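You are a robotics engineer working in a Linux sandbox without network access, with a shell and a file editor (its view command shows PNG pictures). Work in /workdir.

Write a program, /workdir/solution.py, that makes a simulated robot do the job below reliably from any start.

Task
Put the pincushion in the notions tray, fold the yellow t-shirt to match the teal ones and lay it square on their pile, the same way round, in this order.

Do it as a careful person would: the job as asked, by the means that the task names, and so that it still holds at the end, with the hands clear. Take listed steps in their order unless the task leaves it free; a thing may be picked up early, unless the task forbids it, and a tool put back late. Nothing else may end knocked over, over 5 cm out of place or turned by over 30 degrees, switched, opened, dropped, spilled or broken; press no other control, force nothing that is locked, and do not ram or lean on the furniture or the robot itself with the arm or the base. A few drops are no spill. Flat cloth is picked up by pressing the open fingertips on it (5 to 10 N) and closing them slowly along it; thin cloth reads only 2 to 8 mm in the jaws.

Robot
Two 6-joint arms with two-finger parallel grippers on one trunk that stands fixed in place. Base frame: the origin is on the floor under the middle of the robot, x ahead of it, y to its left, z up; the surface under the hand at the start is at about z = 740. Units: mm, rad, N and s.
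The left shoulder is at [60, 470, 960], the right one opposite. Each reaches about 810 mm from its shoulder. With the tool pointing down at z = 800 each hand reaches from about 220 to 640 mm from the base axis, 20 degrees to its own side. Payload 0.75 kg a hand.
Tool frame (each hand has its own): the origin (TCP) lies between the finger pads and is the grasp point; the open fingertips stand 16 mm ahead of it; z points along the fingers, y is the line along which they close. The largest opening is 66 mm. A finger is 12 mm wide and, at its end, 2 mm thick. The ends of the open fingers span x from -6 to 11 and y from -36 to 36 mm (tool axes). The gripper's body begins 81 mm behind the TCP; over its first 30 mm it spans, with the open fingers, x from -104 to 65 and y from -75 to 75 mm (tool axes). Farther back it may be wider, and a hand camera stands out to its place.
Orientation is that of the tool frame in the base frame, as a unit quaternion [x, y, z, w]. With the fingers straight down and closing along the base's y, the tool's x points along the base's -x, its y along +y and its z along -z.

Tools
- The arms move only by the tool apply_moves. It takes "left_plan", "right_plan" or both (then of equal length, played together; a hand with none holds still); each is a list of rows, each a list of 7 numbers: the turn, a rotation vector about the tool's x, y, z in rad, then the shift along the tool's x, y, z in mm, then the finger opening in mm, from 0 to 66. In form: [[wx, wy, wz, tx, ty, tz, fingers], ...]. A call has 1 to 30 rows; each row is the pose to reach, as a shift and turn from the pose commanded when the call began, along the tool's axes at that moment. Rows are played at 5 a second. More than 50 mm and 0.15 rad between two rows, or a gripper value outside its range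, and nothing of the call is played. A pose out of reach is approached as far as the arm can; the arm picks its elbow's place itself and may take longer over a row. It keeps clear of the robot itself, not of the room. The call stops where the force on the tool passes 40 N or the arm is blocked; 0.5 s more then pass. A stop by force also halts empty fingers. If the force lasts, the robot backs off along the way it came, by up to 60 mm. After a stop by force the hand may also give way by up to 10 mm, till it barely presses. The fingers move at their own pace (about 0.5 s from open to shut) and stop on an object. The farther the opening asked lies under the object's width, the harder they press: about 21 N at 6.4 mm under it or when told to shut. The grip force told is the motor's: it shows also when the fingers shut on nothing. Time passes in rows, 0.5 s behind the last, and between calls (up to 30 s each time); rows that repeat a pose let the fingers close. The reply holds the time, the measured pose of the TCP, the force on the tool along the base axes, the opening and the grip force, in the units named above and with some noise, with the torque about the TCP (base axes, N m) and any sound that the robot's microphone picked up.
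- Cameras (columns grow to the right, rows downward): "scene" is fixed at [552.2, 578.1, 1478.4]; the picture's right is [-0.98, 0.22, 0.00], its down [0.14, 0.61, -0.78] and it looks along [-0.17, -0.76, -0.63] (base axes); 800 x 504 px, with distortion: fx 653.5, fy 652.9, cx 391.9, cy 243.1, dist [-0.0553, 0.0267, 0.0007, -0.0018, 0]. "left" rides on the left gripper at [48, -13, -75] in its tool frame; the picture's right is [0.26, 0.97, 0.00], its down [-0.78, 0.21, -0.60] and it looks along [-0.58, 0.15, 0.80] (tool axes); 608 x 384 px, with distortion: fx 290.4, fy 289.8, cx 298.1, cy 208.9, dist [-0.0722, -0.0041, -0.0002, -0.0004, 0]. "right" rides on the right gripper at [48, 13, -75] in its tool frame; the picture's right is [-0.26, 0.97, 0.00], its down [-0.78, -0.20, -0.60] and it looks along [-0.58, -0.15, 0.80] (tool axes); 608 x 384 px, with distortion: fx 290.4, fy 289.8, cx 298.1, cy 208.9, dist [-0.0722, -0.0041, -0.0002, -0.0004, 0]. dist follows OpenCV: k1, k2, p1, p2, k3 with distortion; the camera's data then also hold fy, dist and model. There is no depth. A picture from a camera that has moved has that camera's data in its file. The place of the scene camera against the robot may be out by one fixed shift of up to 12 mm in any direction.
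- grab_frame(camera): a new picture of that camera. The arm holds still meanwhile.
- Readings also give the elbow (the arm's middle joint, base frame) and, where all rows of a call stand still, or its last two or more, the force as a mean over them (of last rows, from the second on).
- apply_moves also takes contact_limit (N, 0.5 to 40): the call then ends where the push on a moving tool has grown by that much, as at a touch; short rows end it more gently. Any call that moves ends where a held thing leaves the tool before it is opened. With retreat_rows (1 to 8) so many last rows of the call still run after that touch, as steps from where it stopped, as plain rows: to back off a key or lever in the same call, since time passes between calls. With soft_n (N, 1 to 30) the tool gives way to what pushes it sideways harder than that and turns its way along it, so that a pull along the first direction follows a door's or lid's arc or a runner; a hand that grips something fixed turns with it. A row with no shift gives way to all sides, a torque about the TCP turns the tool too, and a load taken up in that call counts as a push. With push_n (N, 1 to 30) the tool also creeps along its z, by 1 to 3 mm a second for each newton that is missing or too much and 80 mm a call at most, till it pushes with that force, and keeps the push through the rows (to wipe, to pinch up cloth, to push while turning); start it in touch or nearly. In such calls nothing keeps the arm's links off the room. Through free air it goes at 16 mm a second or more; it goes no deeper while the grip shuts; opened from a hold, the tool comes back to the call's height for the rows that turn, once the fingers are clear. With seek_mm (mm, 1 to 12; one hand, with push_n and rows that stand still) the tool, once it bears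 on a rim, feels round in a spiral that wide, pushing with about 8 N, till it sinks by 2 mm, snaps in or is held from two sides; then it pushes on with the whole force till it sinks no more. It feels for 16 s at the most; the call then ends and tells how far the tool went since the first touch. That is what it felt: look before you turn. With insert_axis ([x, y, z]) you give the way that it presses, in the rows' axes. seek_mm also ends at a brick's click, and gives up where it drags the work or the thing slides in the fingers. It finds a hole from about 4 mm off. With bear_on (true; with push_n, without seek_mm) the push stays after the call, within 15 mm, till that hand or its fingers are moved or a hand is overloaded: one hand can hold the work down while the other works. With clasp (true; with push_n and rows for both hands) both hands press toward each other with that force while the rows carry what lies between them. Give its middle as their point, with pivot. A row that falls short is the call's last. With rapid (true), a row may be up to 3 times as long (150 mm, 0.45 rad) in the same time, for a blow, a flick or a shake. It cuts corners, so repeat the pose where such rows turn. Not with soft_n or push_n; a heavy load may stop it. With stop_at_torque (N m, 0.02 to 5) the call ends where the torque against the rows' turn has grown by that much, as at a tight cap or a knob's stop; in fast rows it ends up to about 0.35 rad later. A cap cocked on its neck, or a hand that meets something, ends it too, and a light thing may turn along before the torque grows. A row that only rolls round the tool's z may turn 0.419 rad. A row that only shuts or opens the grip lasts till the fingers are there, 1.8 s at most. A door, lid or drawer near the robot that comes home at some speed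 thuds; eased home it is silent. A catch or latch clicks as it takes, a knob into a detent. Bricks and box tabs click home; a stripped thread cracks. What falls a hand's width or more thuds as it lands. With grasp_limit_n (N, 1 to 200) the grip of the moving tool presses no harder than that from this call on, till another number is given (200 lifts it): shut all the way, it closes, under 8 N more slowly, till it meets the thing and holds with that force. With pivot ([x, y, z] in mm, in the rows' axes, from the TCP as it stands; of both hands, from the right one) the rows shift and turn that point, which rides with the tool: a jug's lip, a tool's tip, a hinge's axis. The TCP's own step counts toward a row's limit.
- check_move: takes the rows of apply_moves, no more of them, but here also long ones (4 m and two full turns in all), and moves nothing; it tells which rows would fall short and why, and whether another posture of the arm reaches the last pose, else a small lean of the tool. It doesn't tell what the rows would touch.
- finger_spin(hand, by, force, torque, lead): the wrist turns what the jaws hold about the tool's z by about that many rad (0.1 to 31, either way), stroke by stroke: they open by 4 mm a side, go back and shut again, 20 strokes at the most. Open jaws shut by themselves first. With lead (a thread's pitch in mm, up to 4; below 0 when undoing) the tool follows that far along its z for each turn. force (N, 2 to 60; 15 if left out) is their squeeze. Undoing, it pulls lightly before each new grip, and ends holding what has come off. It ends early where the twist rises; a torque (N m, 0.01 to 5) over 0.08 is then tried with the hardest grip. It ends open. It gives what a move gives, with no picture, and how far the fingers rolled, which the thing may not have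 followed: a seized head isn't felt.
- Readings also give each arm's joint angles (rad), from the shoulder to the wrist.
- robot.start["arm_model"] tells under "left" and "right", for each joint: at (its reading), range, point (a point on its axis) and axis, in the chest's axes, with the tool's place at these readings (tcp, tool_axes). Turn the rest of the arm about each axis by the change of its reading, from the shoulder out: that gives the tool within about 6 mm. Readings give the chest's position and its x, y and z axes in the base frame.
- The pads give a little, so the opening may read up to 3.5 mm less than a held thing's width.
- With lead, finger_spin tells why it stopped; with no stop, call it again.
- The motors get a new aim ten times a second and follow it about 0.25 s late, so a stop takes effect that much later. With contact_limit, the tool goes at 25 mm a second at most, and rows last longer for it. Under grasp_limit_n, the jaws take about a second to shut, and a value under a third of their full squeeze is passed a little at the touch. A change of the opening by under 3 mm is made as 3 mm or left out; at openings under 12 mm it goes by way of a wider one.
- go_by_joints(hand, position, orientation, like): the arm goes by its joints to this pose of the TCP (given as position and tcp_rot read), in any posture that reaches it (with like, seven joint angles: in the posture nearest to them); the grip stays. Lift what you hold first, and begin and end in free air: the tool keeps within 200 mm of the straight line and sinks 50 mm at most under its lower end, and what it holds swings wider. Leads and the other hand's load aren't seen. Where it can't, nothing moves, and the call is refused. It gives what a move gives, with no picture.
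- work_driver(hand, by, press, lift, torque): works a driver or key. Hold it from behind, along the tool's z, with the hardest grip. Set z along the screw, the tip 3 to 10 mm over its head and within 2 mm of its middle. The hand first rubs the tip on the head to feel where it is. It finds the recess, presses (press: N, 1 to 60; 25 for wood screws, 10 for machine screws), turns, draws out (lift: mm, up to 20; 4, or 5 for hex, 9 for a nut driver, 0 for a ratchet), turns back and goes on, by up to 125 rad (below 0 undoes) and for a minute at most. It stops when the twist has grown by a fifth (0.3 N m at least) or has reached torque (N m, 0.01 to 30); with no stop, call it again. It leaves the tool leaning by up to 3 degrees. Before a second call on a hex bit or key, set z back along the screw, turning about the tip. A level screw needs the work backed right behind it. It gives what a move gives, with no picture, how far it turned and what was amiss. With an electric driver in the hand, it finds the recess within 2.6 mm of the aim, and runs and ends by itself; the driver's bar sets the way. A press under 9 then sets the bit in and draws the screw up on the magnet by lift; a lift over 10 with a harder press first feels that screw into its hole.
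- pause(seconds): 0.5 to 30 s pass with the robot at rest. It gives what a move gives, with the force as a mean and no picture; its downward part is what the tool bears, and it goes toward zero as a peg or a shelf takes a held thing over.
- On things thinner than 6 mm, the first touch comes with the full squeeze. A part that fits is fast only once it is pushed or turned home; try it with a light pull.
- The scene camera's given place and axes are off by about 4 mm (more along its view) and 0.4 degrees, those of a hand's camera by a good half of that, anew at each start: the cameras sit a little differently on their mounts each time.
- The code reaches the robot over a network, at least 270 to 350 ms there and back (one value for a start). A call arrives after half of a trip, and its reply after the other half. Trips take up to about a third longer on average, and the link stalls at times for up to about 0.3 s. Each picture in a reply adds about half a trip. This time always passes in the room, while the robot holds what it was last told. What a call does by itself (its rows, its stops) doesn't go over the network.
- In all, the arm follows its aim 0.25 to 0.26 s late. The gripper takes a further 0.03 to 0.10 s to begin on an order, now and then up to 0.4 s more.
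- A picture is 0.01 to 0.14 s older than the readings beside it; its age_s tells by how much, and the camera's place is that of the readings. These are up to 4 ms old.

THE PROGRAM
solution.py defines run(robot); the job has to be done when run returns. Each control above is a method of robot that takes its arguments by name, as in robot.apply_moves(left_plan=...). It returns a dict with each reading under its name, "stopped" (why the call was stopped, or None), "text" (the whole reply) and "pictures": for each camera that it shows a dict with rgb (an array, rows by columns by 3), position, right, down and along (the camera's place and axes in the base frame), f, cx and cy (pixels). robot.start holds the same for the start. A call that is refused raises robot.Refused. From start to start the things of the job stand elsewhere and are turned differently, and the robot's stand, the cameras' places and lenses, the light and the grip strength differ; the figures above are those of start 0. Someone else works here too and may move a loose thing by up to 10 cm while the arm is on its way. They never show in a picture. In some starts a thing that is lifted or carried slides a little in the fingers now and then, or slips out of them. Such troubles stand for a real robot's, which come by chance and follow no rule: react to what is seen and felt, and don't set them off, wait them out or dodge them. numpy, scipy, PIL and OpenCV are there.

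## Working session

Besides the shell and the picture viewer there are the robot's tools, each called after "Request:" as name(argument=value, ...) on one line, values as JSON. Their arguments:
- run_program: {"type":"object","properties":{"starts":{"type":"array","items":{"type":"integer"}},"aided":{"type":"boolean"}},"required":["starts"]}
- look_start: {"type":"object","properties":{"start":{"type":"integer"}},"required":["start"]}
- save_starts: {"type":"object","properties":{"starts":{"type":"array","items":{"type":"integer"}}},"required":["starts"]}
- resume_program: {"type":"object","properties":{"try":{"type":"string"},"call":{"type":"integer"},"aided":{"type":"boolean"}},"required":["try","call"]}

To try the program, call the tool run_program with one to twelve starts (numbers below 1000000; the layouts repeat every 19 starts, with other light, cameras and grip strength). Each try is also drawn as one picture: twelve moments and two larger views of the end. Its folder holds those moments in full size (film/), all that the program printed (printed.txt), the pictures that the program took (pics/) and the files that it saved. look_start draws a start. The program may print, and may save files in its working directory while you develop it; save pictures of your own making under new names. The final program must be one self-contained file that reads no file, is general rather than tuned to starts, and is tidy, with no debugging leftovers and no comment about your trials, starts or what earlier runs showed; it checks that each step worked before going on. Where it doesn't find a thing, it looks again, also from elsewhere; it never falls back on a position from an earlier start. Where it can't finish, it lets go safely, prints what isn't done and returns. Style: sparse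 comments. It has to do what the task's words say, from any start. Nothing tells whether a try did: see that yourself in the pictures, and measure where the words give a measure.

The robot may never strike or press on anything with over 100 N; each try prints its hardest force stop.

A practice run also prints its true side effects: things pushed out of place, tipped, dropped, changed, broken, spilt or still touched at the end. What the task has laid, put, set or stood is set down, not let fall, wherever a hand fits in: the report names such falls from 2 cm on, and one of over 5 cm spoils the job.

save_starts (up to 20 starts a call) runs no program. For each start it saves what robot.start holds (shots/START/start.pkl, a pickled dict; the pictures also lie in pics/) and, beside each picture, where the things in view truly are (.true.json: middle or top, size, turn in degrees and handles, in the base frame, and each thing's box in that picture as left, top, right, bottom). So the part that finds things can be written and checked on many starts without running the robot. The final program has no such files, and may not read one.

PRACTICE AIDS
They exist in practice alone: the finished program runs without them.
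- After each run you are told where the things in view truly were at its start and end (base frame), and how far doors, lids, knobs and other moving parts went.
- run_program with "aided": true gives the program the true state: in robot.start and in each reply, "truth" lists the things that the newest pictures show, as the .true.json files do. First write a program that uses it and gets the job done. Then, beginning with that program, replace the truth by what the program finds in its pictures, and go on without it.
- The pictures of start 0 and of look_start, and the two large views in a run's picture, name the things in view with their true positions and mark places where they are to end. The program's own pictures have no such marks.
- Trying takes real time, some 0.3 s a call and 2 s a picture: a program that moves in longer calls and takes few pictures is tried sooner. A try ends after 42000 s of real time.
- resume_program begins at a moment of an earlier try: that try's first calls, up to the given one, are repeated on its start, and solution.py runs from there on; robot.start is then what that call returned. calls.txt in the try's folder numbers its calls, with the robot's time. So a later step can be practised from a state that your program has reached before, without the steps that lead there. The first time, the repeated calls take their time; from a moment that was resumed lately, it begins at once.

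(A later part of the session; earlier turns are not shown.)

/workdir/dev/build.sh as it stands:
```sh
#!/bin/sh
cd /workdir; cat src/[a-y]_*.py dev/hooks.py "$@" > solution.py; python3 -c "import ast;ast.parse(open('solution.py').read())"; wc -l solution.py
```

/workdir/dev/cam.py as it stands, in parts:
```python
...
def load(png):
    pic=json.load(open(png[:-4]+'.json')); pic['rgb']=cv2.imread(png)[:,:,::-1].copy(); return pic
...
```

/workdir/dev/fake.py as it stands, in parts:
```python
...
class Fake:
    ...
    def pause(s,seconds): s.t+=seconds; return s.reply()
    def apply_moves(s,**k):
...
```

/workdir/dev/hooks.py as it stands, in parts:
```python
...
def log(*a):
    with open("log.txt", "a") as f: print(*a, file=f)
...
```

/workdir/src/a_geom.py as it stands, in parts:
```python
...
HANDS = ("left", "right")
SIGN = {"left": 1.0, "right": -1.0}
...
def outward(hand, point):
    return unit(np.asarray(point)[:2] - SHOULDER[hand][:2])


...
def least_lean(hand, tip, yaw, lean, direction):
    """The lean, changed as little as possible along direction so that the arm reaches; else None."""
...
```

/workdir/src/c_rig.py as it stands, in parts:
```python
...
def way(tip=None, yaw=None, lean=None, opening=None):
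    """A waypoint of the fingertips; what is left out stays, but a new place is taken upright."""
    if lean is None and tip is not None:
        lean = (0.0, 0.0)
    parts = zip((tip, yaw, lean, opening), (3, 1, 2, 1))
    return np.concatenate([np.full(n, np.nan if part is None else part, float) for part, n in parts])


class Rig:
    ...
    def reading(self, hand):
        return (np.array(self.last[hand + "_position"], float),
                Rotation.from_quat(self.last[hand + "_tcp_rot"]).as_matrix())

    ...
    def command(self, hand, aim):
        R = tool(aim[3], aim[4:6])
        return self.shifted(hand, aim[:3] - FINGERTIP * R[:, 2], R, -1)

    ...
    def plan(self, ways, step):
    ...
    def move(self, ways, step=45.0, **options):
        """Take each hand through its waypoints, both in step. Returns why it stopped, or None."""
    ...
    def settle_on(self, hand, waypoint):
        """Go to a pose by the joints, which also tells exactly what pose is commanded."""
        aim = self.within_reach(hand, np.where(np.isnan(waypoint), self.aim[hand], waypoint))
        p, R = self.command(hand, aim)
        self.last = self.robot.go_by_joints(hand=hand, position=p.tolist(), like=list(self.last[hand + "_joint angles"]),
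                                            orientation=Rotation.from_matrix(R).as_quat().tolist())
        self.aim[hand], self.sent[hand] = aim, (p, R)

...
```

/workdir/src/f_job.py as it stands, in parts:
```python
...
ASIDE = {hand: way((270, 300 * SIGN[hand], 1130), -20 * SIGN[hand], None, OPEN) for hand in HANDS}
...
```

View /workdir/tmp/a.png

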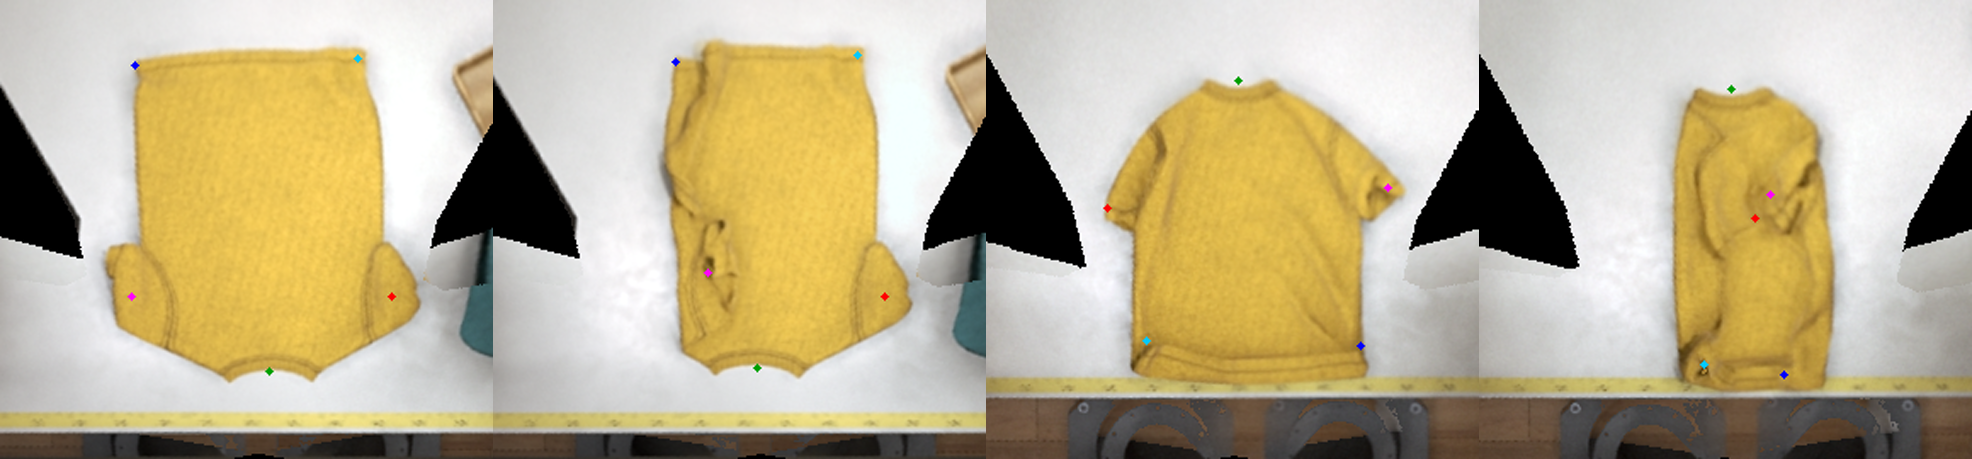

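```bash
cd /workdir; cat dev/e2.py dev/e3.py | cut -c1-220; grep -n "push_n" dev/lib0.py | head; sed -n 1,60p runs/005_start8/printed.txt | cut -c1-200
```

```text
def run(robot):
    b = Bot(robot); t0 = time.time(); print("wall start", t0)
    cam = robot.start["pictures"]["scene"]["position"]
    b.go(**PARK)
    C, neck, Y = truth(b)
    c = np.array(Y["centre"])
    inw = lambda p, d: (p + d * unit((c - p) * [1, 1, 0]))[:2]
    if abs(cam[0] - 785) < 2:      # sleeve tip, then hem corner
        pinch(b, {"left": (inw(C[2], 12), None)}, hover=120)
        carry(b, left=b.p["left"] + [0, 0, 100]); truth(b)
        carry(b, left=[400, 120, 1000]); truth(b)
        carry(b, left=[400, 50, 1290], hold=3); truth(b)
        carry(b, left=[520, 60, 1000]); carry(b, left=[330, 250, 790]); truth(b)
        b.go(left=(None, None, 50)); b.go(left=(b.p["left"] + [0, 0, 100],)); b.go(**PARK); truth(b)
    elif abs(cam[0] - 653) < 2:    # neck, drag
        pinch(b, {"left": (neck[:2], None)}, hover=120, opening=50)
        carry(b, left=b.p["left"] + [0, 0, 100]); truth(b)
        carry(b, left=[450, 20, 1180], hold=3); truth(b)
        carry(b, left=[600, 20, 1080]); carry(b, left=[280, 20, 790]); truth(b)
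        b.go(left=(None, None, 50)); b.go(left=(b.p["left"] + [0, 0, 100],)); b.go(**PARK); truth(b)
    else:                          # sleeve tip and hem corner
        pinch(b, {"left": (inw(C[2], 12), None)}, hover=120)
        carry(b, left=b.p["left"] + [0, 60, 20]); C, neck, Y = truth(b)
        pinch(b, {"right": (inw(C[0], 12), None)}, hover=120)
        carry(b, left=[400, 150, 900], right=[400, -150, 900]); truth(b)
        carry(b, left=[450, 200, 1100], right=[450, -200, 1100], hold=2); truth(b)
        carry(b, left=[520, 220, 950], right=[520, -220, 950], hold=2); truth(b)
        carry(b, left=[380, 220, 780], right=[380, -220, 780]); truth(b)
        b.go(left=(None, None, 50), right=(None, None, 50)); b.go(left=(b.p["left"] + [0, 0, 100],), right=(b.p["right"] + [0, 0, 100],)); b.go(**PARK); truth(b)
    for k in range(3):
        t1 = time.time(); robot.pause(seconds=1); print("pause wall", time.time() - t1)
    print("wall end", time.time(), time.time() - t0)
def calib(b):
    rng = np.random.default_rng(1)
    b.go(left=([250, 400, 1150], tool(-20)), right=([250, -400, 1150], tool(20)))
    b.snap("scene", "cal")
    for h, sg in (("left", 1), ("right", -1)):
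        k = 0
        while k < 24:
            p = np.array([rng.uniform(300, 600), sg * rng.uniform(-80, 230 if sg > 0 else 420), rng.uniform(930, 1230)])
            R = tool(azim(h, p) + rng.uniform(-50, 50), rng.uniform(-35, 25), azim(h, p) + rng.uniform(-30, 30))
            if not reach_ok(h, p, R, 585): continue
            k += 1
            b.go(**{h: (p, R)}, hold=1); last = dict(b.last); b.snap(h, "cal")
            pickle.dump(last, open(f"read_{b.n:03d}.pkl", "wb"))
        b.go(**{h: ([250, 400 * sg, 1150], tool(-20 * sg))})
def run(robot):
    b = Bot(robot); t0 = time.time()
    cam = robot.start["pictures"]["scene"]["position"]
    if min(abs(cam[0] - 785.4), abs(cam[0] - 653.5)) > 1 and abs(thing(robot.start, "yellow")["centre"][0] - 360) > 1:
        calib(b); print("wall", time.time() - t0); return
    clear_pin(b)
    C, neck, Y = truth(b)
    inw = lambda p, d: (p + d * unit((np.array(Y["centre"]) - p) * [1, 1, 0]))[:2]
    pinch(b, {"left": (inw(C[2], 10), None)}, hover=120)
    seq(b, left=[b.p["left"] + [0, 0, 100], [430, 0, 1000], [430, -20, 1290]])
    if abs(cam[0] - 653.5) > 1:
        p, R = b.p["left"], b.R["left"]
        b.play({"left": [(p + [0, 0, dz], R, 0) for dz in (-90, 0, -90, 0, -90, 0)]}, rapid=True)
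    C, neck, Y = truth(b, name="hang")
    seq(b, left=[[430, -60, 1150], [430, 250, 800]])
    C, neck, Y = truth(b, name="laid")
    A = b.pos("left"); k = np.argmax(np.linalg.norm(C - A, axis=1)); print("far corner", k)
    pinch(b, {"right": (inw(C[k], 12), None)})
    seq(b, left=[[430, 200, 900], [480, 230, 1080]], right=[b.p["right"] + [0, 0, 120], [480, -230, 1080]], hold=1)
    print("gap", gap(b)); C, neck, Y = truth(b, name="two")
    d = gap(b) / 2 - 3
    seq(b, left=[[560, d, 1040], [330, d, 790]], right=[[560, -d, 1040], [330, -d, 790]])
    release(b, ["right"]); b.go(right=PARK["right"])
    C, neck, Y = truth(b, name="laid2")
    pinch(b, {"right": (inw(C[3], 12), None)})
    seq(b, left=[[400, 200, 900], [480, 205, 1120]], right=[b.p["right"] + [0, 0, 120], [480, -205, 1120]], hold=1)
    print("gap", gap(b)); C, neck, Y = truth(b, name="two")
    d = gap(b) / 2 - 3
    seq(b, left=[[600, d, 1060], [330, d, 790]], right=[[600, -d, 1060], [330, -d, 790]])
    release(b, SIDES); b.go(**PARK)
    C, neck, Y = truth(b, name="laid3")
    print("wall", time.time() - t0)
98:    b.play({h: [(b.p[h], b.R[h], opening)] * 3 + [(b.p[h], b.R[h], o) for o in np.linspace(opening, 0, 6)[1:]] for h in T}, push_n=push)
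  t=2.5 wall=1.8 left cmd [ 250.  400. 1120.] err [-0.3 -1.2 -0.8] rot [-0.7 -0.2 -0. ] F [2.1, -2.4, 3.0] open 66.0 
  t=5.5 wall=2.0 right cmd [327.  75. 950.] err [ 1.7 -4.  -1.7] rot [-0.8  0.  -0.6] F [-4.5, -7.5, -1.1] open 66.0 
  t=7.6 wall=1.6 right cmd [314.2 144.  809.7] err [ 2.4 -3.2 -0.7] rot [-0.8 -0.3  0.1] F [-4.2, -11.0, 3.0] open 66.0 
  snap 1 right pin wall=0.7
    {'name': 'yellow t-shirt', 'centre': [441.0, -43.0, 770.0], 'corners': [[535.0, -50.0, 766.0], [407.0, 56.0, 745.0], [333.0, -67.0, 744.0], [448.0, -120.0, 803.0]], 'top_z': 839.0, 'own_corners': 
  t=10.1 wall=1.6 right cmd [327. 175. 760.] err [1.6 0.9 6.8] rot [-0.2 -0.5  0.2] F [-5.9, -16.1, 8.9] open 66.0 
  snap 2 right pin wall=0.7
    {'name': 'yellow t-shirt', 'centre': [441.0, -43.0, 770.0], 'corners': [[535.0, -50.0, 766.0], [407.0, 56.0, 745.0], [333.0, -67.0, 744.0], [448.0, -120.0, 803.0]], 'top_z': 839.0, 'own_corners': 
  t=11.8 wall=1.1 right cmd [327. 175. 760.] err [-1.8  3.2  6.6] rot [ 0.1 -0.2  0.5] F [-5.4, -11.5, 5.8] open 51.0 
  t=17.4 wall=6.3 right cmd [ 648. -356.  769.] err [0.1 2.2 2.2] rot [ 0.6  0.1 -0. ] F [-7.6, -2.3, 5.8] open 51.0 
  t=18.6 wall=1.7 right cmd [ 648. -356.  769.] err [ 0.1  1.9 -0.1] rot [ 0.7  0.3 -0. ] F [-11.9, -3.0, 5.1] open 63.9 
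  t=20.7 wall=1.8 right cmd [ 648. -356.  919.] err [-2.1  3.3 -3.6] rot [0.7 0.5 0.4] F [-1.5, -0.3, 0.4] open 63.9 
  t=23.9 wall=2.4 left cmd [ 260.  260. 1120.] err [-1.3  4.5 -0.8] rot [-0.3 -0.1  0.7] F [-3.1, 3.5, -4.9] open 66.0 
  t=23.9 wall=2.4 right cmd [ 260. -330. 1120.] err [ 2.2 -1.  -1.2] rot [ 0.6  0.1 -0.1] F [4.1, 2.0, 2.7] open 63.9 
  snap 3 : own [[385, -55, 741], [403, 7, 741], [431, 54, 741], [483, -65, 741]] neck [433.0, 9.0, 773.0] open 0.22 top 839.0
  t=27.1 wall=2.1 left cmd [432.   44.1 876. ] err [1.8 3.8 1.2] rot [0.  0.1 0.7] F [-8.1, 10.1, -0.5] open 40.1 
  t=28.9 wall=20.1 left cmd [432.   44.1 760. ] err [ 4.7 -0.1  4.7] rot [-0.5 -0.3  0.7] F [-0.1, 0.1, 2.1] open 40.1 
  t=36.8 wall=113.3 left cmd [432.   44.1 760. ] err [ 2.2 -4.8 -1.3] rot [-0.7 -0.2  0.1] F [-1.1, 1.2, 7.8] open 6.5 
  t=40.4 wall=60.2 left cmd [ 430.  -20. 1290.] err [  4.6  -4.5 -28. ] rot [2.4 1.1 0.3] F [2.7, -4.0, 0.9] open 3.4 
  t=43.0 wall=32.9 left cmd [ 430.  -20. 1290.] err [  0.7  -0.9 -13.3] rot [0.7 0.2 0.1] F [-6.8, 8.0, -7.6] open 3.4 
  snap 4 hang: own [[417, -25, 850], [472, -16, 991], [437, -21, 1259], [472, -12, 891]] neck [429.0, 30.0, 1114.0] open 0.11 top 1290.0
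  t=47.2 wall=57.1 left cmd [430. 250. 800.] err [-1.7 -2.3 -2.4] rot [-0.3 -0.4 -0.2] F [1.0, -0.8, 2.5] open 3.4 
  snap 5 laid: own [[423, -33, 742], [485, -13, 757], [416, 257, 786], [491, -60, 741]] neck [489.0, 114.0, 742.0] open 0.39 top 799.0
far corner 3
  t=50.9 wall=41.6 right cmd [486.4 -49.1 816. ] err [-0.5 -2.8 -1.5] rot [-0.4  0.6 -0.6] F [-9.9, -10.4, -0.1] open 40.1 
  t=52.3 wall=20.2 right cmd [486.4 -49.1 760. ] err [4.3 1.8 6.8] rot [ 0.4 -0.3 -0.6] F [2.0, 0.6, 2.7] open 39.8 
  t=55.1 wall=77.2 right cmd [486.4 -49.1 760. ] err [3.9 4.8 3.2] rot [ 0.9 -0.5 -0.2] F [-7.1, -8.2, 7.0] open 7.1 
  t=58.1 wall=86.2 left cmd [ 480.  230. 1080.] err [-19.8 -34.   -8.5] rot [-1.8  0.7 -4.4] F [-9.5, -8.1, -5.9] open 3.4 
  t=58.1 wall=86.2 right cmd [ 480. -230. 1080.] err [-21.3  44.3 -19.4] rot [0.9 2.1 5.3] F [-0.2, 15.6, -3.1] open 7.1 
gap 381.85854710874287
  snap 6 two: own [[433, -179, 839], [442, 63, 830], [448, 207, 1058], [451, -195, 1021]] neck [472.0, -9.0, 1001.0] open 0.19 top 1072.0
  t=61.6 wall=76.7 left cmd [330.  187.9 790. ] err [-1.3 -8.3 -0.8] rot [-1.1 -0.8 -0.8] F [1.0, -5.7, 2.3] open 3.1 
  t=61.6 wall=76.7 right cmd [ 330.  -187.9  790. ] err [-2.   9.5  1.5] rot [ 0.7 -0.5  0.9] F [1.1, 6.3, 1.7] open 6.8 
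  t=63.6 wall=36.6 right cmd [ 330.  -187.9  880. ] err [ -5.7  -4.  -13.4] rot [-1.5  1.2  0.4] F [-0.4, 0.4, -2.4] open 44.5 
  t=66.0 wall=28.4 right cmd [ 260. -330. 1120.] err [-1.3  1.  -9.2] rot [-0.9  1.   0. ] F [-0.5, 0.3, -3.0] open 44.5 
  snap 7 laid2: own [[432, -186, 747], [563, 71, 744], [319, 202, 773], [322, -75, 748]] neck [399.0, 68.0, 746.0] open 0.55 top 786.0
  t=69.5 wall=30.7 right cmd [327.5 -64.3 816. ] err [-3.7 -7.4 -7.4] rot [-1.2  0.5 -0.4] F [-3.7, -5.5, 1.1] open 39.8 
  t=70.9 wall=17.3 right cmd [327.5 -64.3 760. ] err [ 0.2 -1.4  1.5] rot [-0.2 -0.1 -0.3] F [-0.3, -0.7, 8.1] open 39.4 
  t=78.9 wall=130.1 right cmd [327.5 -64.3 760. ] err [-1.6  0.5  1.1] rot [ 0.1 -0.1  0.1] F [0.4, 0.5, 8.5] open 8.5 
  t=82.3 wall=42.7 left cmd [ 480.  205. 1120.] err [ -9.4 -12.4  -9.8] rot [-0.3  0.8 -1.9] F [-10.0, 2.3, -5.8] open 3.1 
  t=82.3 wall=42.7 right cmd [ 480. -205. 1120.] err [-5.1 11.9 -8.5] rot [-0.2  1.2  1.6] F [-4.7, 2.0, -2.8] open 7.5 
gap 385.72615934105374
  snap 8 two: own [[464, -208, 891], [473, 49, 859], [460, 203, 1095], [475, -199, 1091]] neck [519.0, -3.0, 1049.0] open 0.22 top 1126.0
  t=86.2 wall=44.0 left cmd [330.  189.9 790. ] err [ 1.2 -3.1 -1.8] rot [-0.7 -0.5 -0.3] F [0.6, -2.7, 1.8] open 3.1 
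  t=86.2 wall=44.0 right cmd [ 330.  -189.9  790. ] err [1.6 1.9 0.9] rot [ 0.2 -0.2  0.6] F [0.8, 3.1, 2.2] open 7.1 
  t=88.3 wall=15.7 left cmd [330.  189.9 880. ] err [ -5.    4.2 -15.4] rot [ 1.2  1.  -0.3] F [-0.1, 0.5, -2.6] open 45.6 
  t=88.3 wall=15.8 right cmd [ 330.  -189.9  880. ] err [ -3.1  -5.3 -13.5] rot [-1.4  1.3  0.3] F [-0.2, 0.9, -4.2] open 45.2 
  t=90.7 wall=2.1 left cmd [ 260.  260. 1120.] err [ -1.    2.3 -12.9] rot [ 0.8  0.4 -0.2] F [0.8, 0.5, -3.4] open 45.6 
  t=90.7 wall=2.1 right cmd [ 260. -330. 1120.] err [-0.1  2.1 -8.8] rot [-1.   1.1  0.3] F [0.0, 0.4, -2.6] open 45.2 
  snap 9 laid3: own [[514, -225, 745], [529, 64, 747], [344, 159, 753], [333, -214, 749]] neck [389.0, -19.0, 746.0] open 0.56 top 783.0
wall 991.3319215774536
```

```bash
cd /workdir; sed -n 69,135p runs/006_start14/log.txt | cut -c1-250; python3 -c "
import pickle
s=pickle.load(open('shots/0/start.pkl','rb')); print(s.keys()); print(s.get('text'))"
```

```text
  c86 t=179.3 w=681 | l [650, 205, 1140, -20, 43, -19, 0] err [ -4.5  -5.  -15. ] F [-12   4  -6] op 2.8 | r [650, -175, 1140, 20, 45, 22, 0] err [ -3.3   5.9 -18.2] F [-13  -5  -8] op 4.0 
gap 379.65565388036174 368.8497931819863
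SCENE 6 hang2 c87 {'own_corners': [[644.0, 129.0, 853.0], [646.0, -135.0, 864.0], [628.0, -173.0, 1127.0], [650.0, 198.0, 1132.0]], 'neck': [682.0, -12.0, 1062.0], 'top_z': 1139.0}
  c88 t=183.4 w=736 | l [297, 195, 754, -20, 0, 0, 0] err [-1.1  3.1 -1.8] F [-1  0  2] op 2.8 | r [297, -165, 754, 20, 0, 0, 0] err [-0.8 -5.4 -2.4] F [-1 -2  4] op 4.0 
  c89 t=185.3 w=754 | l [297, 195, 814, -20, 0, 0, 40] err [ -6.8   8.5 -12.3] F [-1  0 -3] op 40.0 | r [297, -165, 814, 20, 0, 0, 40] err [ -4.5  -8.8 -15.3] F [ 0 -1 -4] op 40.0 
  c90 t=188.2 w=763 | l [352, 175, 1188, -2, -14, -24, 66] err [ 0.2 -0.3 -7.7] F [-8  4 -6] op 66.0 | r [352, -175, 1188, 2, -14, 24, 66] err [-1.   1.8 -9.5] F [-8 -5 -7] op 66.0 
hem 265.09243670840556 [2.  7.1]
  c93 t=190.9 w=765 | l [352, 175, 1188, -2, -14, -24, 66] err [ 0.1 -0.6 -6.5] F [-4  2 -4] op 66.0 | r [352, -175, 1188, 2, -14, 24, 66] err [-1.2  1.8 -7.8] F [-8 -3 -7] op 66.0 
SHOT 7 hem c95 v35 {'own_corners': [[526.0, 138.0, 753.0], [519.0, -127.0, 742.0], [276.0, -181.0, 775.0], [296.0, 201.0, 752.0]], 'neck': [357.0, -16.0, 748.0], 'lies_open': 0.67, 'top_z': 782.0, 'corners': [[526.0, 138.0, 753.0], [271.0, 197.0, 742
  c96 t=196.1 w=771 | l [519, 128, 761, -15, 0, 0, 36] err [-1.4  4.2 -5.1] F [ 1 -1  2] op 36.0 | r [510, -119, 761, 15, 0, 0, 36] err [-2.7 -5.2 -4.3] F [2 0 2] op 35.6 
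  c97 t=199.5 w=801 | l [520, 124, 733, -15, 0, 0, 0] err [ 0.7 -3.4  7.5] F [-5  2 14] op 2.8 | r [513, -114, 733, 15, 0, 0, 0] err [ 1.9  5.9 10.8] F [-3  0 16] op 3.2 
pinch True
  c98 t=203.8 w=840 | l [207, 152, 1180, -20, 0, 0, 0] err [ 2.6 -8.7 -9.2] F [  4 -12   6] op 2.8 | r [207, -122, 1180, 20, 1, 2, 0] err [ 1.9  8.1 -9.8] F [ 5 13  7] op 3.2 
gap 275 258.21680788556534
SCENE 8 hang2 c99 {'own_corners': [[216.0, 146.0, 1182.0], [221.0, -110.0, 1171.0], [208.0, -148.0, 898.0], [216.0, 164.0, 892.0]], 'neck': [200.0, -13.0, 838.0], 'top_z': 1194.0}
  c100 t=208.8 w=882 | l [632, 142, 754, -20, 16, -9, 0] err [-9.6 -3.6 -9.6] F [-10   5   3] op 2.8 | r [632, -112, 754, 20, 20, 13, 0] err [-7.   5.3 -6.2] F [-9 -4  7] op 3.2 
  c101 t=210.9 w=896 | l [632, 142, 814, -20, 17, -10, 40] err [ -6.8   1.3 -26.4] F [14 -9 -3] op 39.6 | r [632, -112, 814, 20, 20, 13, 40] err [-10.2  -5.8 -35.9] F [ 1  0 -3] op 40.0 
  c102 t=214.3 w=900 | l [352, 175, 1188, -2, -14, -24, 66] err [  7.   -1.7 -16.4] F [ 0  1 -4] op 65.6 | r [352, -175, 1188, 2, -14, 24, 66] err [  4.2   3.1 -15.3] F [-2  0 -4] op 64.0 
SHOT 9 flat c104 v37 {'own_corners': [[633.0, 150.0, 747.0], [641.0, -111.0, 745.0], [359.0, -153.0, 741.0], [361.0, 154.0, 748.0]], 'neck': [271.0, -9.0, 742.0], 'lies_open': 0.91, 'top_z': 768.0, 'corners': [[643.0, -122.0, 750.0], [633.0, 150.0, 7
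area 109140.0
edge 132.06249896733402 sleeve [258.6 163.2]
  c105 t=217.8 w=903 | r [270, -300, 1130, 20, 0, 0, 66] err [ 2.   3.  -5.5] F [4 3 5] op 64.0 
  c106 t=221.5 w=906 | l [611, 145, 761, 2, 17, 1, 36] err [ -6.4   6.7 -13.8] F [-10   7   2] op 36.0 
  c107 t=225.2 w=927 | l [618, 138, 733, 2, 19, -1, 0] err [ 4.  -5.6 10.7] F [-5  4 12] op 2.4 
fold pinch True
  c108 t=227.4 w=942 | l [614, 65, 756, 2, 22, -16, 0] err [ -4.7   6.6 -11.6] F [-7  6  4] op 2.0 
  c109 t=229.4 w=955 | l [614, 65, 816, 2, 23, -17, 30] err [ -8.    2.5 -29. ] F [ 13 -10  -3] op 30.0 
  c110 t=232.0 w=961 | l [374, 175, 761, 2, 0, 0, 36] err [-0.3  4.5 -0.8] F [ 3 -1  2] op 36.0 
  c111 t=239.9 w=1025 | l [374, 170, 733, 2, 0, 0, 0] err [ 4.  -5.3  8.9] F [-2  2 18] op 8.0 
fold pinch True
  c112 t=242.7 w=1046 | l [378, 20, 756, 2, 0, 0, 0] err [-1.8  8.8 -7.7] F [-6  9  4] op 2.8 
  c113 t=244.7 w=1058 | l [378, 20, 816, 2, 0, 0, 30] err [ -4.3   7.7 -26.2] F [ 0  0 -4] op 29.6 
  c114 t=247.6 w=1064 | l [352, 175, 1188, -2, -14, -24, 66] err [  2.9  -1.5 -12. ] F [-6  4 -6] op 65.6 | r [352, -175, 1188, 2, -14, 24, 66] err [-0.2 -1.5 -9. ] F [-8 -4 -7] op 64.0 
SHOT 10 side_left c116 v39 {'own_corners': [[637.0, 94.0, 746.0], [644.0, -119.0, 745.0], [359.0, -153.0, 741.0], [387.0, 57.0, 753.0]], 'neck': [276.0, -2.0, 742.0], 'lies_open': 0.75, 'top_z': 776.0, 'corners': [[644.0, -129.0, 752.0], [637.0, 94.0
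edge 152.0492809160506 sleeve [ 277.7 -185.9]
  c117 t=251.2 w=1067 | l [270, 300, 1130, -20, 0, 0, 66] err [ 3.6 -3.2 -2.4] F [ 4 -2  5] op 65.6 
  c118 t=254.9 w=1071 | r [619, -127, 761, 2, 22, 1, 36] err [ -7.1  -5.  -12.7] F [-12  -7   3] op 36.0 
  c119 t=258.1 w=1087 | r [627, -122, 733, 2, 24, 2, 0] err [ 4.2  9.3 14.7] F [ 3  5 13] op 2.4 
fold pinch True
  c120 t=260.4 w=1101 | r [616, -7, 756, 2, 30, 25, 0] err [ 3.7 -8.4 -5.5] F [-10 -10   8] op 2.4 
  c121 t=262.3 w=1112 | r [616, -7, 816, 2, 30, 25, 30] err [ -5.3  -5.9 -34.1] F [ 9  8 -4] op 30.4 
  c122 t=265.1 w=1122 | r [365, -175, 761, 2, 0, 0, 36] err [ 0.4 -3.4 -1.1] F [1 1 3] op 36.4 
  c123 t=268.4 w=1133 | r [365, -171, 733, 2, 0, 0, 0] err [ 0.9 -2.1  8.7] F [-6 -7 26] op 0.0 
fold pinch False
  c124 t=271.5 w=1138 | r [359, 25, 756, 2, 0, 0, 0] err [ -1.7  -7.5 -11. ] F [ -6 -11   4] op 0.0 
  c125 t=273.5 w=1148 | r [359, 25, 816, 2, 0, 0, 30] err [ -4.3 -10.9 -27.7] F [-1 -2 -3] op 30.0 
  c126 t=276.7 w=1152 | l [352, 175, 1188, -2, -14, -24, 66] err [ 0.4 -1.  -7.7] F [-9  4 -8] op 65.6 | r [352, -175, 1188, 2, -14, 24, 66] err [  4.5   1.  -15.1] F [-1 -1 -4] op 66.0 
SHOT 11 side_right c128 v41 {'own_corners': [[637.0, 122.0, 745.0], [655.0, -46.0, 742.0], [393.0, -145.0, 741.0], [397.0, 61.0, 754.0]], 'neck': [292.0, -13.0, 742.0], 'lies_open': 0.68, 'top_z': 777.0, 'corners': [[661.0, -40.0, 749.0], [637.0, 122
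strip 356.4494545776378 {'left': np.float64(103.15653419459737), 'right': np.float64(-84.0812015855617)} -190.20760537227054 108.03546889524212
  c129 t=281.7 w=1156 | l [614, 112, 764, 2, 13, -18, 36] err [ -7.9   4.1 -15. ] F [-13   7   2] op 35.6 | r [619, -55, 764, 2, 23, 19, 36] err [ -5.1  -6.1 -12.5] F [-13 -10   5] op 36.0 
  c130 t=283.2 w=1163 | l [616, 109, 747, 2, 13, -18, 35] err [0. 0. 0.] F [14 -9  0] op 35.2 | r [622, -52, 752, 2, 25, 20, 36] err [0. 0. 0.] F [-5 -4  1] op 35.6 stopped in row 3 (right hand): the force on the tool passed its limit at 40 N (the re
pinch True
  c131 t=287.0 w=1172 | l [313, 103, 768, 2, 1, -18, 35] err [ 1.4  0.1 10.3] F [ 2 -2  3] op 35.6 | r [318, -64, 768, 2, -1, 18, 36] err [ 3.9  1.9 11.2] F [1 0 2] op 36.0 
SCENE 12 half c132 {'own_corners': [[639.0, 121.0, 746.0], [656.0, -45.0, 742.0], [393.0, -145.0, 741.0], [397.0, 61.0, 755.0]], 'neck': [292.0, -13.0, 742.0], 'top_z': 776.0}
  c133 t=289.5 w=1174 | l [313, 103, 828, 2, 1, -18, 30] err [-4.5  6.2 -5.8] F [ 0  1 -4] op 29.6 | r [318, -64, 828, 2, -1, 18, 30] err [-2.8 -5.7 -4.8] F [-2 -2 -4] op 30.0 
  c134 t=292.5 w=1176 | l [352, 175, 1188, -2, -14, -24, 66] err [-6.3  0.1  4.6] F [-8  5 -8] op 65.6 | r [352, -175, 1188, 2, -14, 24, 66] err [-5.3 -5.4  3.4] F [-8 -4 -8] op 66.0 
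SHOT 13 packet c136 v43 {'own_corners': [[639.0, 121.0, 746.0], [656.0, -45.0, 742.0], [393.0, -145.0, 741.0], [397.0, 61.0, 755.0]], 'neck': [292.0, -13.0, 742.0], 'lies_open': 0.68, 'top_z': 776.0, 'corners': [[662.0, -40.0, 750.0], [639.0, 121.0, 
packet {'centre': array([484.1, -22.3]), 'axis': array([-1. , -0.2]), 'length': 393.07501220703125, 'width': 273.476806640625}
  c137 t=295.9 w=1179 | l [270, 300, 1130, -20, 0, 0, 66] err [-0.5 -0.6  7.7] F [ 4 -3  4] op 65.6 
  c138 t=300.3 w=1181 | r [307, -57, 765, 101, 15, 3, 56] err [5.8 0.5 8.5] F [0 1 1] op 56.8 
  c139 t=303.9 w=1196 | r [302, -57, 737, 101, 15, 3, 0] err [6.2 3.2 7.9] F [1 2 5] op 2.0 
pinch True
yaw 101.040940284729 77.90524291992188
  c140 t=306.6 w=1211 | r [386, -41, 1005, 101, 2, 2, 0] err [-3.9 -3.   0.3] F [ -9 -11  -5] op 2.0 
SCENE 14 packet_up c141 {'own_corners': [[530.0, 140.0, 746.0], [577.0, -110.0, 742.0], [320.0, -58.0, 847.0], [292.0, -5.0, 755.0]], 'neck': [358.0, -27.0, 979.0], 'top_z': 1018.0}
  c142 t=310.0 w=1229 | r [340, -322, 1005, 78, 0, 0, 0] err [-0.5  0.8  2. ] F [4 4 1] op 2.0 
SCENE 15 packet_over c143 {'own_corners': [[351.0, -67.0, 747.0], [515.0, -235.0, 742.0], [281.0, -357.0, 845.0], [278.0, -240.0, 758.0]], 'neck': [319.0, -303.0, 981.0], 'top_z': 1020.0}
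dict_keys(['stopped', 'text', 't', 'left_position', 'left_tcp_rot', 'left_ft_force', 'left_torque', 'left_opening', 'left_grasp_force', 'left_joint angles', 'left_elbow', 'right_position', 'right_tcp_rot', 'right_ft_force', 'right_torque', 'right_opening', 'right_grasp_force', 'right_joint angles', 'right_elbow', 'chest position', 'chest axes', 'pictures', 'arm_model'])
t: 0.0
left_position: [288.4, 18.2, 1037.7]
left_tcp_rot: [0.003, 1.0, 0.01, -0.006]
left_ft_force: [-0.6, 0.6, 0.0]
left_torque: [-0.03, 0.01, 0.03]
left_opening: 65.9
left_grasp_force: 0.0
left_joint angles: [1.103, 0.597, 0.0, 0.764, 0.002, 1.806, 1.096]
left_elbow: [158.3, 275.9, 1174.8]
right_position: [376.1, -275.2, 1009.1]
right_tcp_rot: [-0.001, 1.0, -0.005, -0.009]
right_ft_force: [0.3, 0.2, 0.6]
right_torque: [0.0, -0.03, 0.0]
right_opening: 65.9
right_grasp_force: 0.0
right_joint angles: [0.552, 0.066, 0.0, 1.66, 0.0, 1.436, 0.548]
right_elbow: [127.1, -427.8, 1255.0]
chest position: [0.1, -0.1, 960.0]
chest axes: [[1.0, -0.0002, 0.0], [0.0002, 1.0, 0.0], [0.0, 0.0, 1.0]]
```

```bash
cd /workdir; cat > dev/x2.py <<'E'
def experiment(job, L):
    rig = job.rig; rng = np.random.default_rng(L); data = []
    for h in HANDS: rig.settle_on(h, ASIDE[h])
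    log(rig.last["text"])
    for k in range(130):
        ways = {}
        for h in HANDS:
            while True:
                if k % 3 == 0:
                    w = way((rng.uniform(290, 680), SIGN[h] * rng.uniform(130, 330), rng.uniform(900, 1100)), rng.uniform(-60, 60), rng.uniform(-25, 25, 2))
                else:
                    s = rng.choice([4, 10, 25, 60]); w = rig.aim[h] + np.r_[rng.normal(0, s, 3), rng.normal(0, s / 8, 3), 0]
                    if not (280 < w[0] < 690 and 120 < SIGN[h] * w[1] < 340 and w[2] > 890): continue
                if least_lean(h, w[:3], w[3], w[4:6], outward(h, w)) is not None: break
            ways[h] = [w]
        step = rng.choice([10, 25, 45]) if k % 3 else 45
        rows = rig.plan(ways, step); before = {h: rig.reading(h) for h in HANDS}
        rig.move(ways, step)
        data.append(dict(step=step, before=before, rows={h: [rig.command(h, r[h]) for r in rows] for h in HANDS}, after={h: rig.reading(h) for h in HANDS}, last={k: v for k, v in rig.last.items() if k not in ("pictures", "truth")}))
        if k % 10 == 5:
            rig.last = rig.robot.pause(seconds=2); data[-1]["paused"] = {h: rig.reading(h) for h in HANDS}
    pickle.dump(data, open("servo.pkl", "wb")); log(rig.last["text"])
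    for h in HANDS: rig.settle_on(h, ASIDE[h])
    r = rig.robot.apply_moves(left_plan=[[0, 0, 0, -45 * k, 0, 0, 66] for k in range(1, 16)]); log(r["text"], [k for k in r])
    rig.last = r; rig.settle_on("left", ASIDE["left"])
    rig.move({"left": [way((400, 30, 1050), 0)], "right": [way((400, -30, 1050), 0)]}); log(rig.last["text"])
E
dev/build.sh dev/x2.py
```

```text
850 solution.py
```

Request:
run_program(starts=[0,1,8,14], aided=true)

```text
start 0: the program ran to its end; ended at 297 s after 150 calls; force stops 9, the hardest at 71 N; side effects: none; picture: runs/007_start0/film.png
truly, at the start (base frame, mm): pincushion middle [277.0, 97.0, 756.0], turned -112.0 degrees; notions tray top [617.0, -439.0, 745.0], turned -54.0 degrees; yellow t-shirt middle [506.0, -80.0, 770.0], its own corners (two of the hem, then the upper outer ends) [[451.0, -97.0, 741.0], [463.0, -34.0, 741.0], [487.0, 16.0, 741.0], [551.0, -97.0, 741.0]], the middle of its top edge [494.0, -28.0, 773.0], 22% lying open; folded teal t-shirt middle [393.0, -470.0, 770.0], turned -97.0 degrees; folded teal t-shirt middle [385.0, -476.0, 750.0], turned -100.0 degrees; notions tray middle [617.0, -439.0, 751.0], turned -54.0 degrees; binding reel middle [658.0, -471.0, 753.0], turned -69.0 degrees
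truly, at the end (base frame, mm): pincushion middle [277.0, 97.0, 756.0], turned -112.0 degrees; notions tray top [617.0, -439.0, 745.0], turned -54.0 degrees; yellow t-shirt middle [506.0, -80.0, 770.0], its own corners (two of the hem, then the upper outer ends) [[451.0, -97.0, 741.0], [463.0, -34.0, 741.0], [487.0, 16.0, 741.0], [551.0, -97.0, 741.0]], the middle of its top edge [494.0, -28.0, 773.0], 22% lying open
wall 191 t 297.3

start 1: the program ran to its end; ended at 308 s after 150 calls; force stops 9, the hardest at 68 N; side effects: none; picture: runs/007_start1/film.png
truly, at the start (base frame, mm): pincushion middle [306.0, 87.0, 756.0], turned 37.0 degrees; notions tray top [605.0, -369.0, 745.0], turned -76.0 degrees; yellow t-shirt middle [426.0, -86.0, 770.0], its own corners (two of the hem, then the upper outer ends) [[381.0, -121.0, 741.0], [370.0, -58.0, 741.0], [375.0, -3.0, 741.0], [474.0, -87.0, 741.0]], the middle of its top edge [396.0, -43.0, 772.0], 21% lying open; folded teal t-shirt middle [365.0, -385.0, 770.0], turned -70.0 degrees; folded teal t-shirt middle [362.0, -390.0, 750.0], turned -72.0 degrees; notions tray middle [605.0, -369.0, 751.0], turned -76.0 degrees; binding reel middle [632.0, -414.0, 753.0], turned -91.0 degrees
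truly, at the end (base frame, mm): pincushion middle [306.0, 87.0, 756.0], turned 37.0 degrees; notions tray top [605.0, -369.0, 745.0], turned -76.0 degrees; yellow t-shirt middle [426.0, -86.0, 770.0], its own corners (two of the hem, then the upper outer ends) [[381.0, -121.0, 741.0], [370.0, -58.0, 741.0], [375.0, -3.0, 741.0], [474.0, -87.0, 741.0]], the middle of its top edge [396.0, -43.0, 772.0], 21% lying open; folded teal t-shirt middle [365.0, -385.0, 770.0], turned -70.0 degrees
wall 199 t 308.1

start 8: the program ran to its end; ended at 317 s after 150 calls; force stops 1, the hardest at 65 N; side effects: none; picture: runs/007_start8/film.png
truly, at the start (base frame, mm): pincushion middle [327.0, 175.0, 756.0], turned -85.0 degrees; notions tray top [648.0, -386.0, 745.0], turned -126.0 degrees; yellow t-shirt middle [441.0, -43.0, 770.0], its own corners (two of the hem, then the upper outer ends) [[385.0, -55.0, 741.0], [403.0, 7.0, 741.0], [431.0, 54.0, 741.0], [483.0, -65.0, 741.0]], the middle of its top edge [433.0, 9.0, 773.0], 22% lying open; folded teal t-shirt middle [425.0, -396.0, 770.0], turned -92.0 degrees; folded teal t-shirt middle [419.0, -403.0, 750.0], turned -95.0 degrees
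truly, at the end (base frame, mm): pincushion middle [327.0, 175.0, 756.0], turned -85.0 degrees; notions tray top [648.0, -386.0, 745.0], turned -126.0 degrees; yellow t-shirt middle [441.0, -43.0, 770.0], its own corners (two of the hem, then the upper outer ends) [[385.0, -55.0, 741.0], [403.0, 7.0, 741.0], [431.0, 54.0, 741.0], [483.0, -65.0, 741.0]], the middle of its top edge [433.0, 9.0, 773.0], 22% lying open; folded teal t-shirt middle [425.0, -396.0, 770.0], turned -92.0 degrees
wall 199 t 317.1

start 14: the program ran to its end; ended at 309 s after 150 calls; force stops 2, the hardest at 61 N; side effects: none; picture: runs/007_start14/film.png
truly, at the start (base frame, mm): pincushion middle [427.0, 165.0, 756.0], turned -106.0 degrees; notions tray top [609.0, -320.0, 745.0], turned -62.0 degrees; yellow t-shirt middle [494.0, -9.0, 770.0], its own corners (two of the hem, then the upper outer ends) [[439.0, -27.0, 741.0], [449.0, 36.0, 741.0], [471.0, 86.0, 741.0], [539.0, -24.0, 741.0]], the middle of its top edge [479.0, 42.0, 772.0], 22% lying open; folded teal t-shirt middle [375.0, -326.0, 770.0], turned -102.0 degrees; folded teal t-shirt middle [366.0, -332.0, 750.0], turned -104.0 degrees
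truly, at the end (base frame, mm): pincushion middle [427.0, 165.0, 756.0], turned -106.0 degrees; yellow t-shirt middle [494.0, -9.0, 770.0], its own corners (two of the hem, then the upper outer ends) [[439.0, -27.0, 741.0], [449.0, 36.0, 741.0], [471.0, 86.0, 741.0], [539.0, -24.0, 741.0]], the middle of its top edge [479.0, 42.0, 772.0], 22% lying open; folded teal t-shirt middle [375.0, -326.0, 770.0], turned -102.0 degrees; folded teal t-shirt middle [366.0, -332.0, 750.0], turned -104.0 degrees; notions tray middle [609.0, -320.0, 751.0], turned -62.0 degrees
wall 192 t 309.2
```

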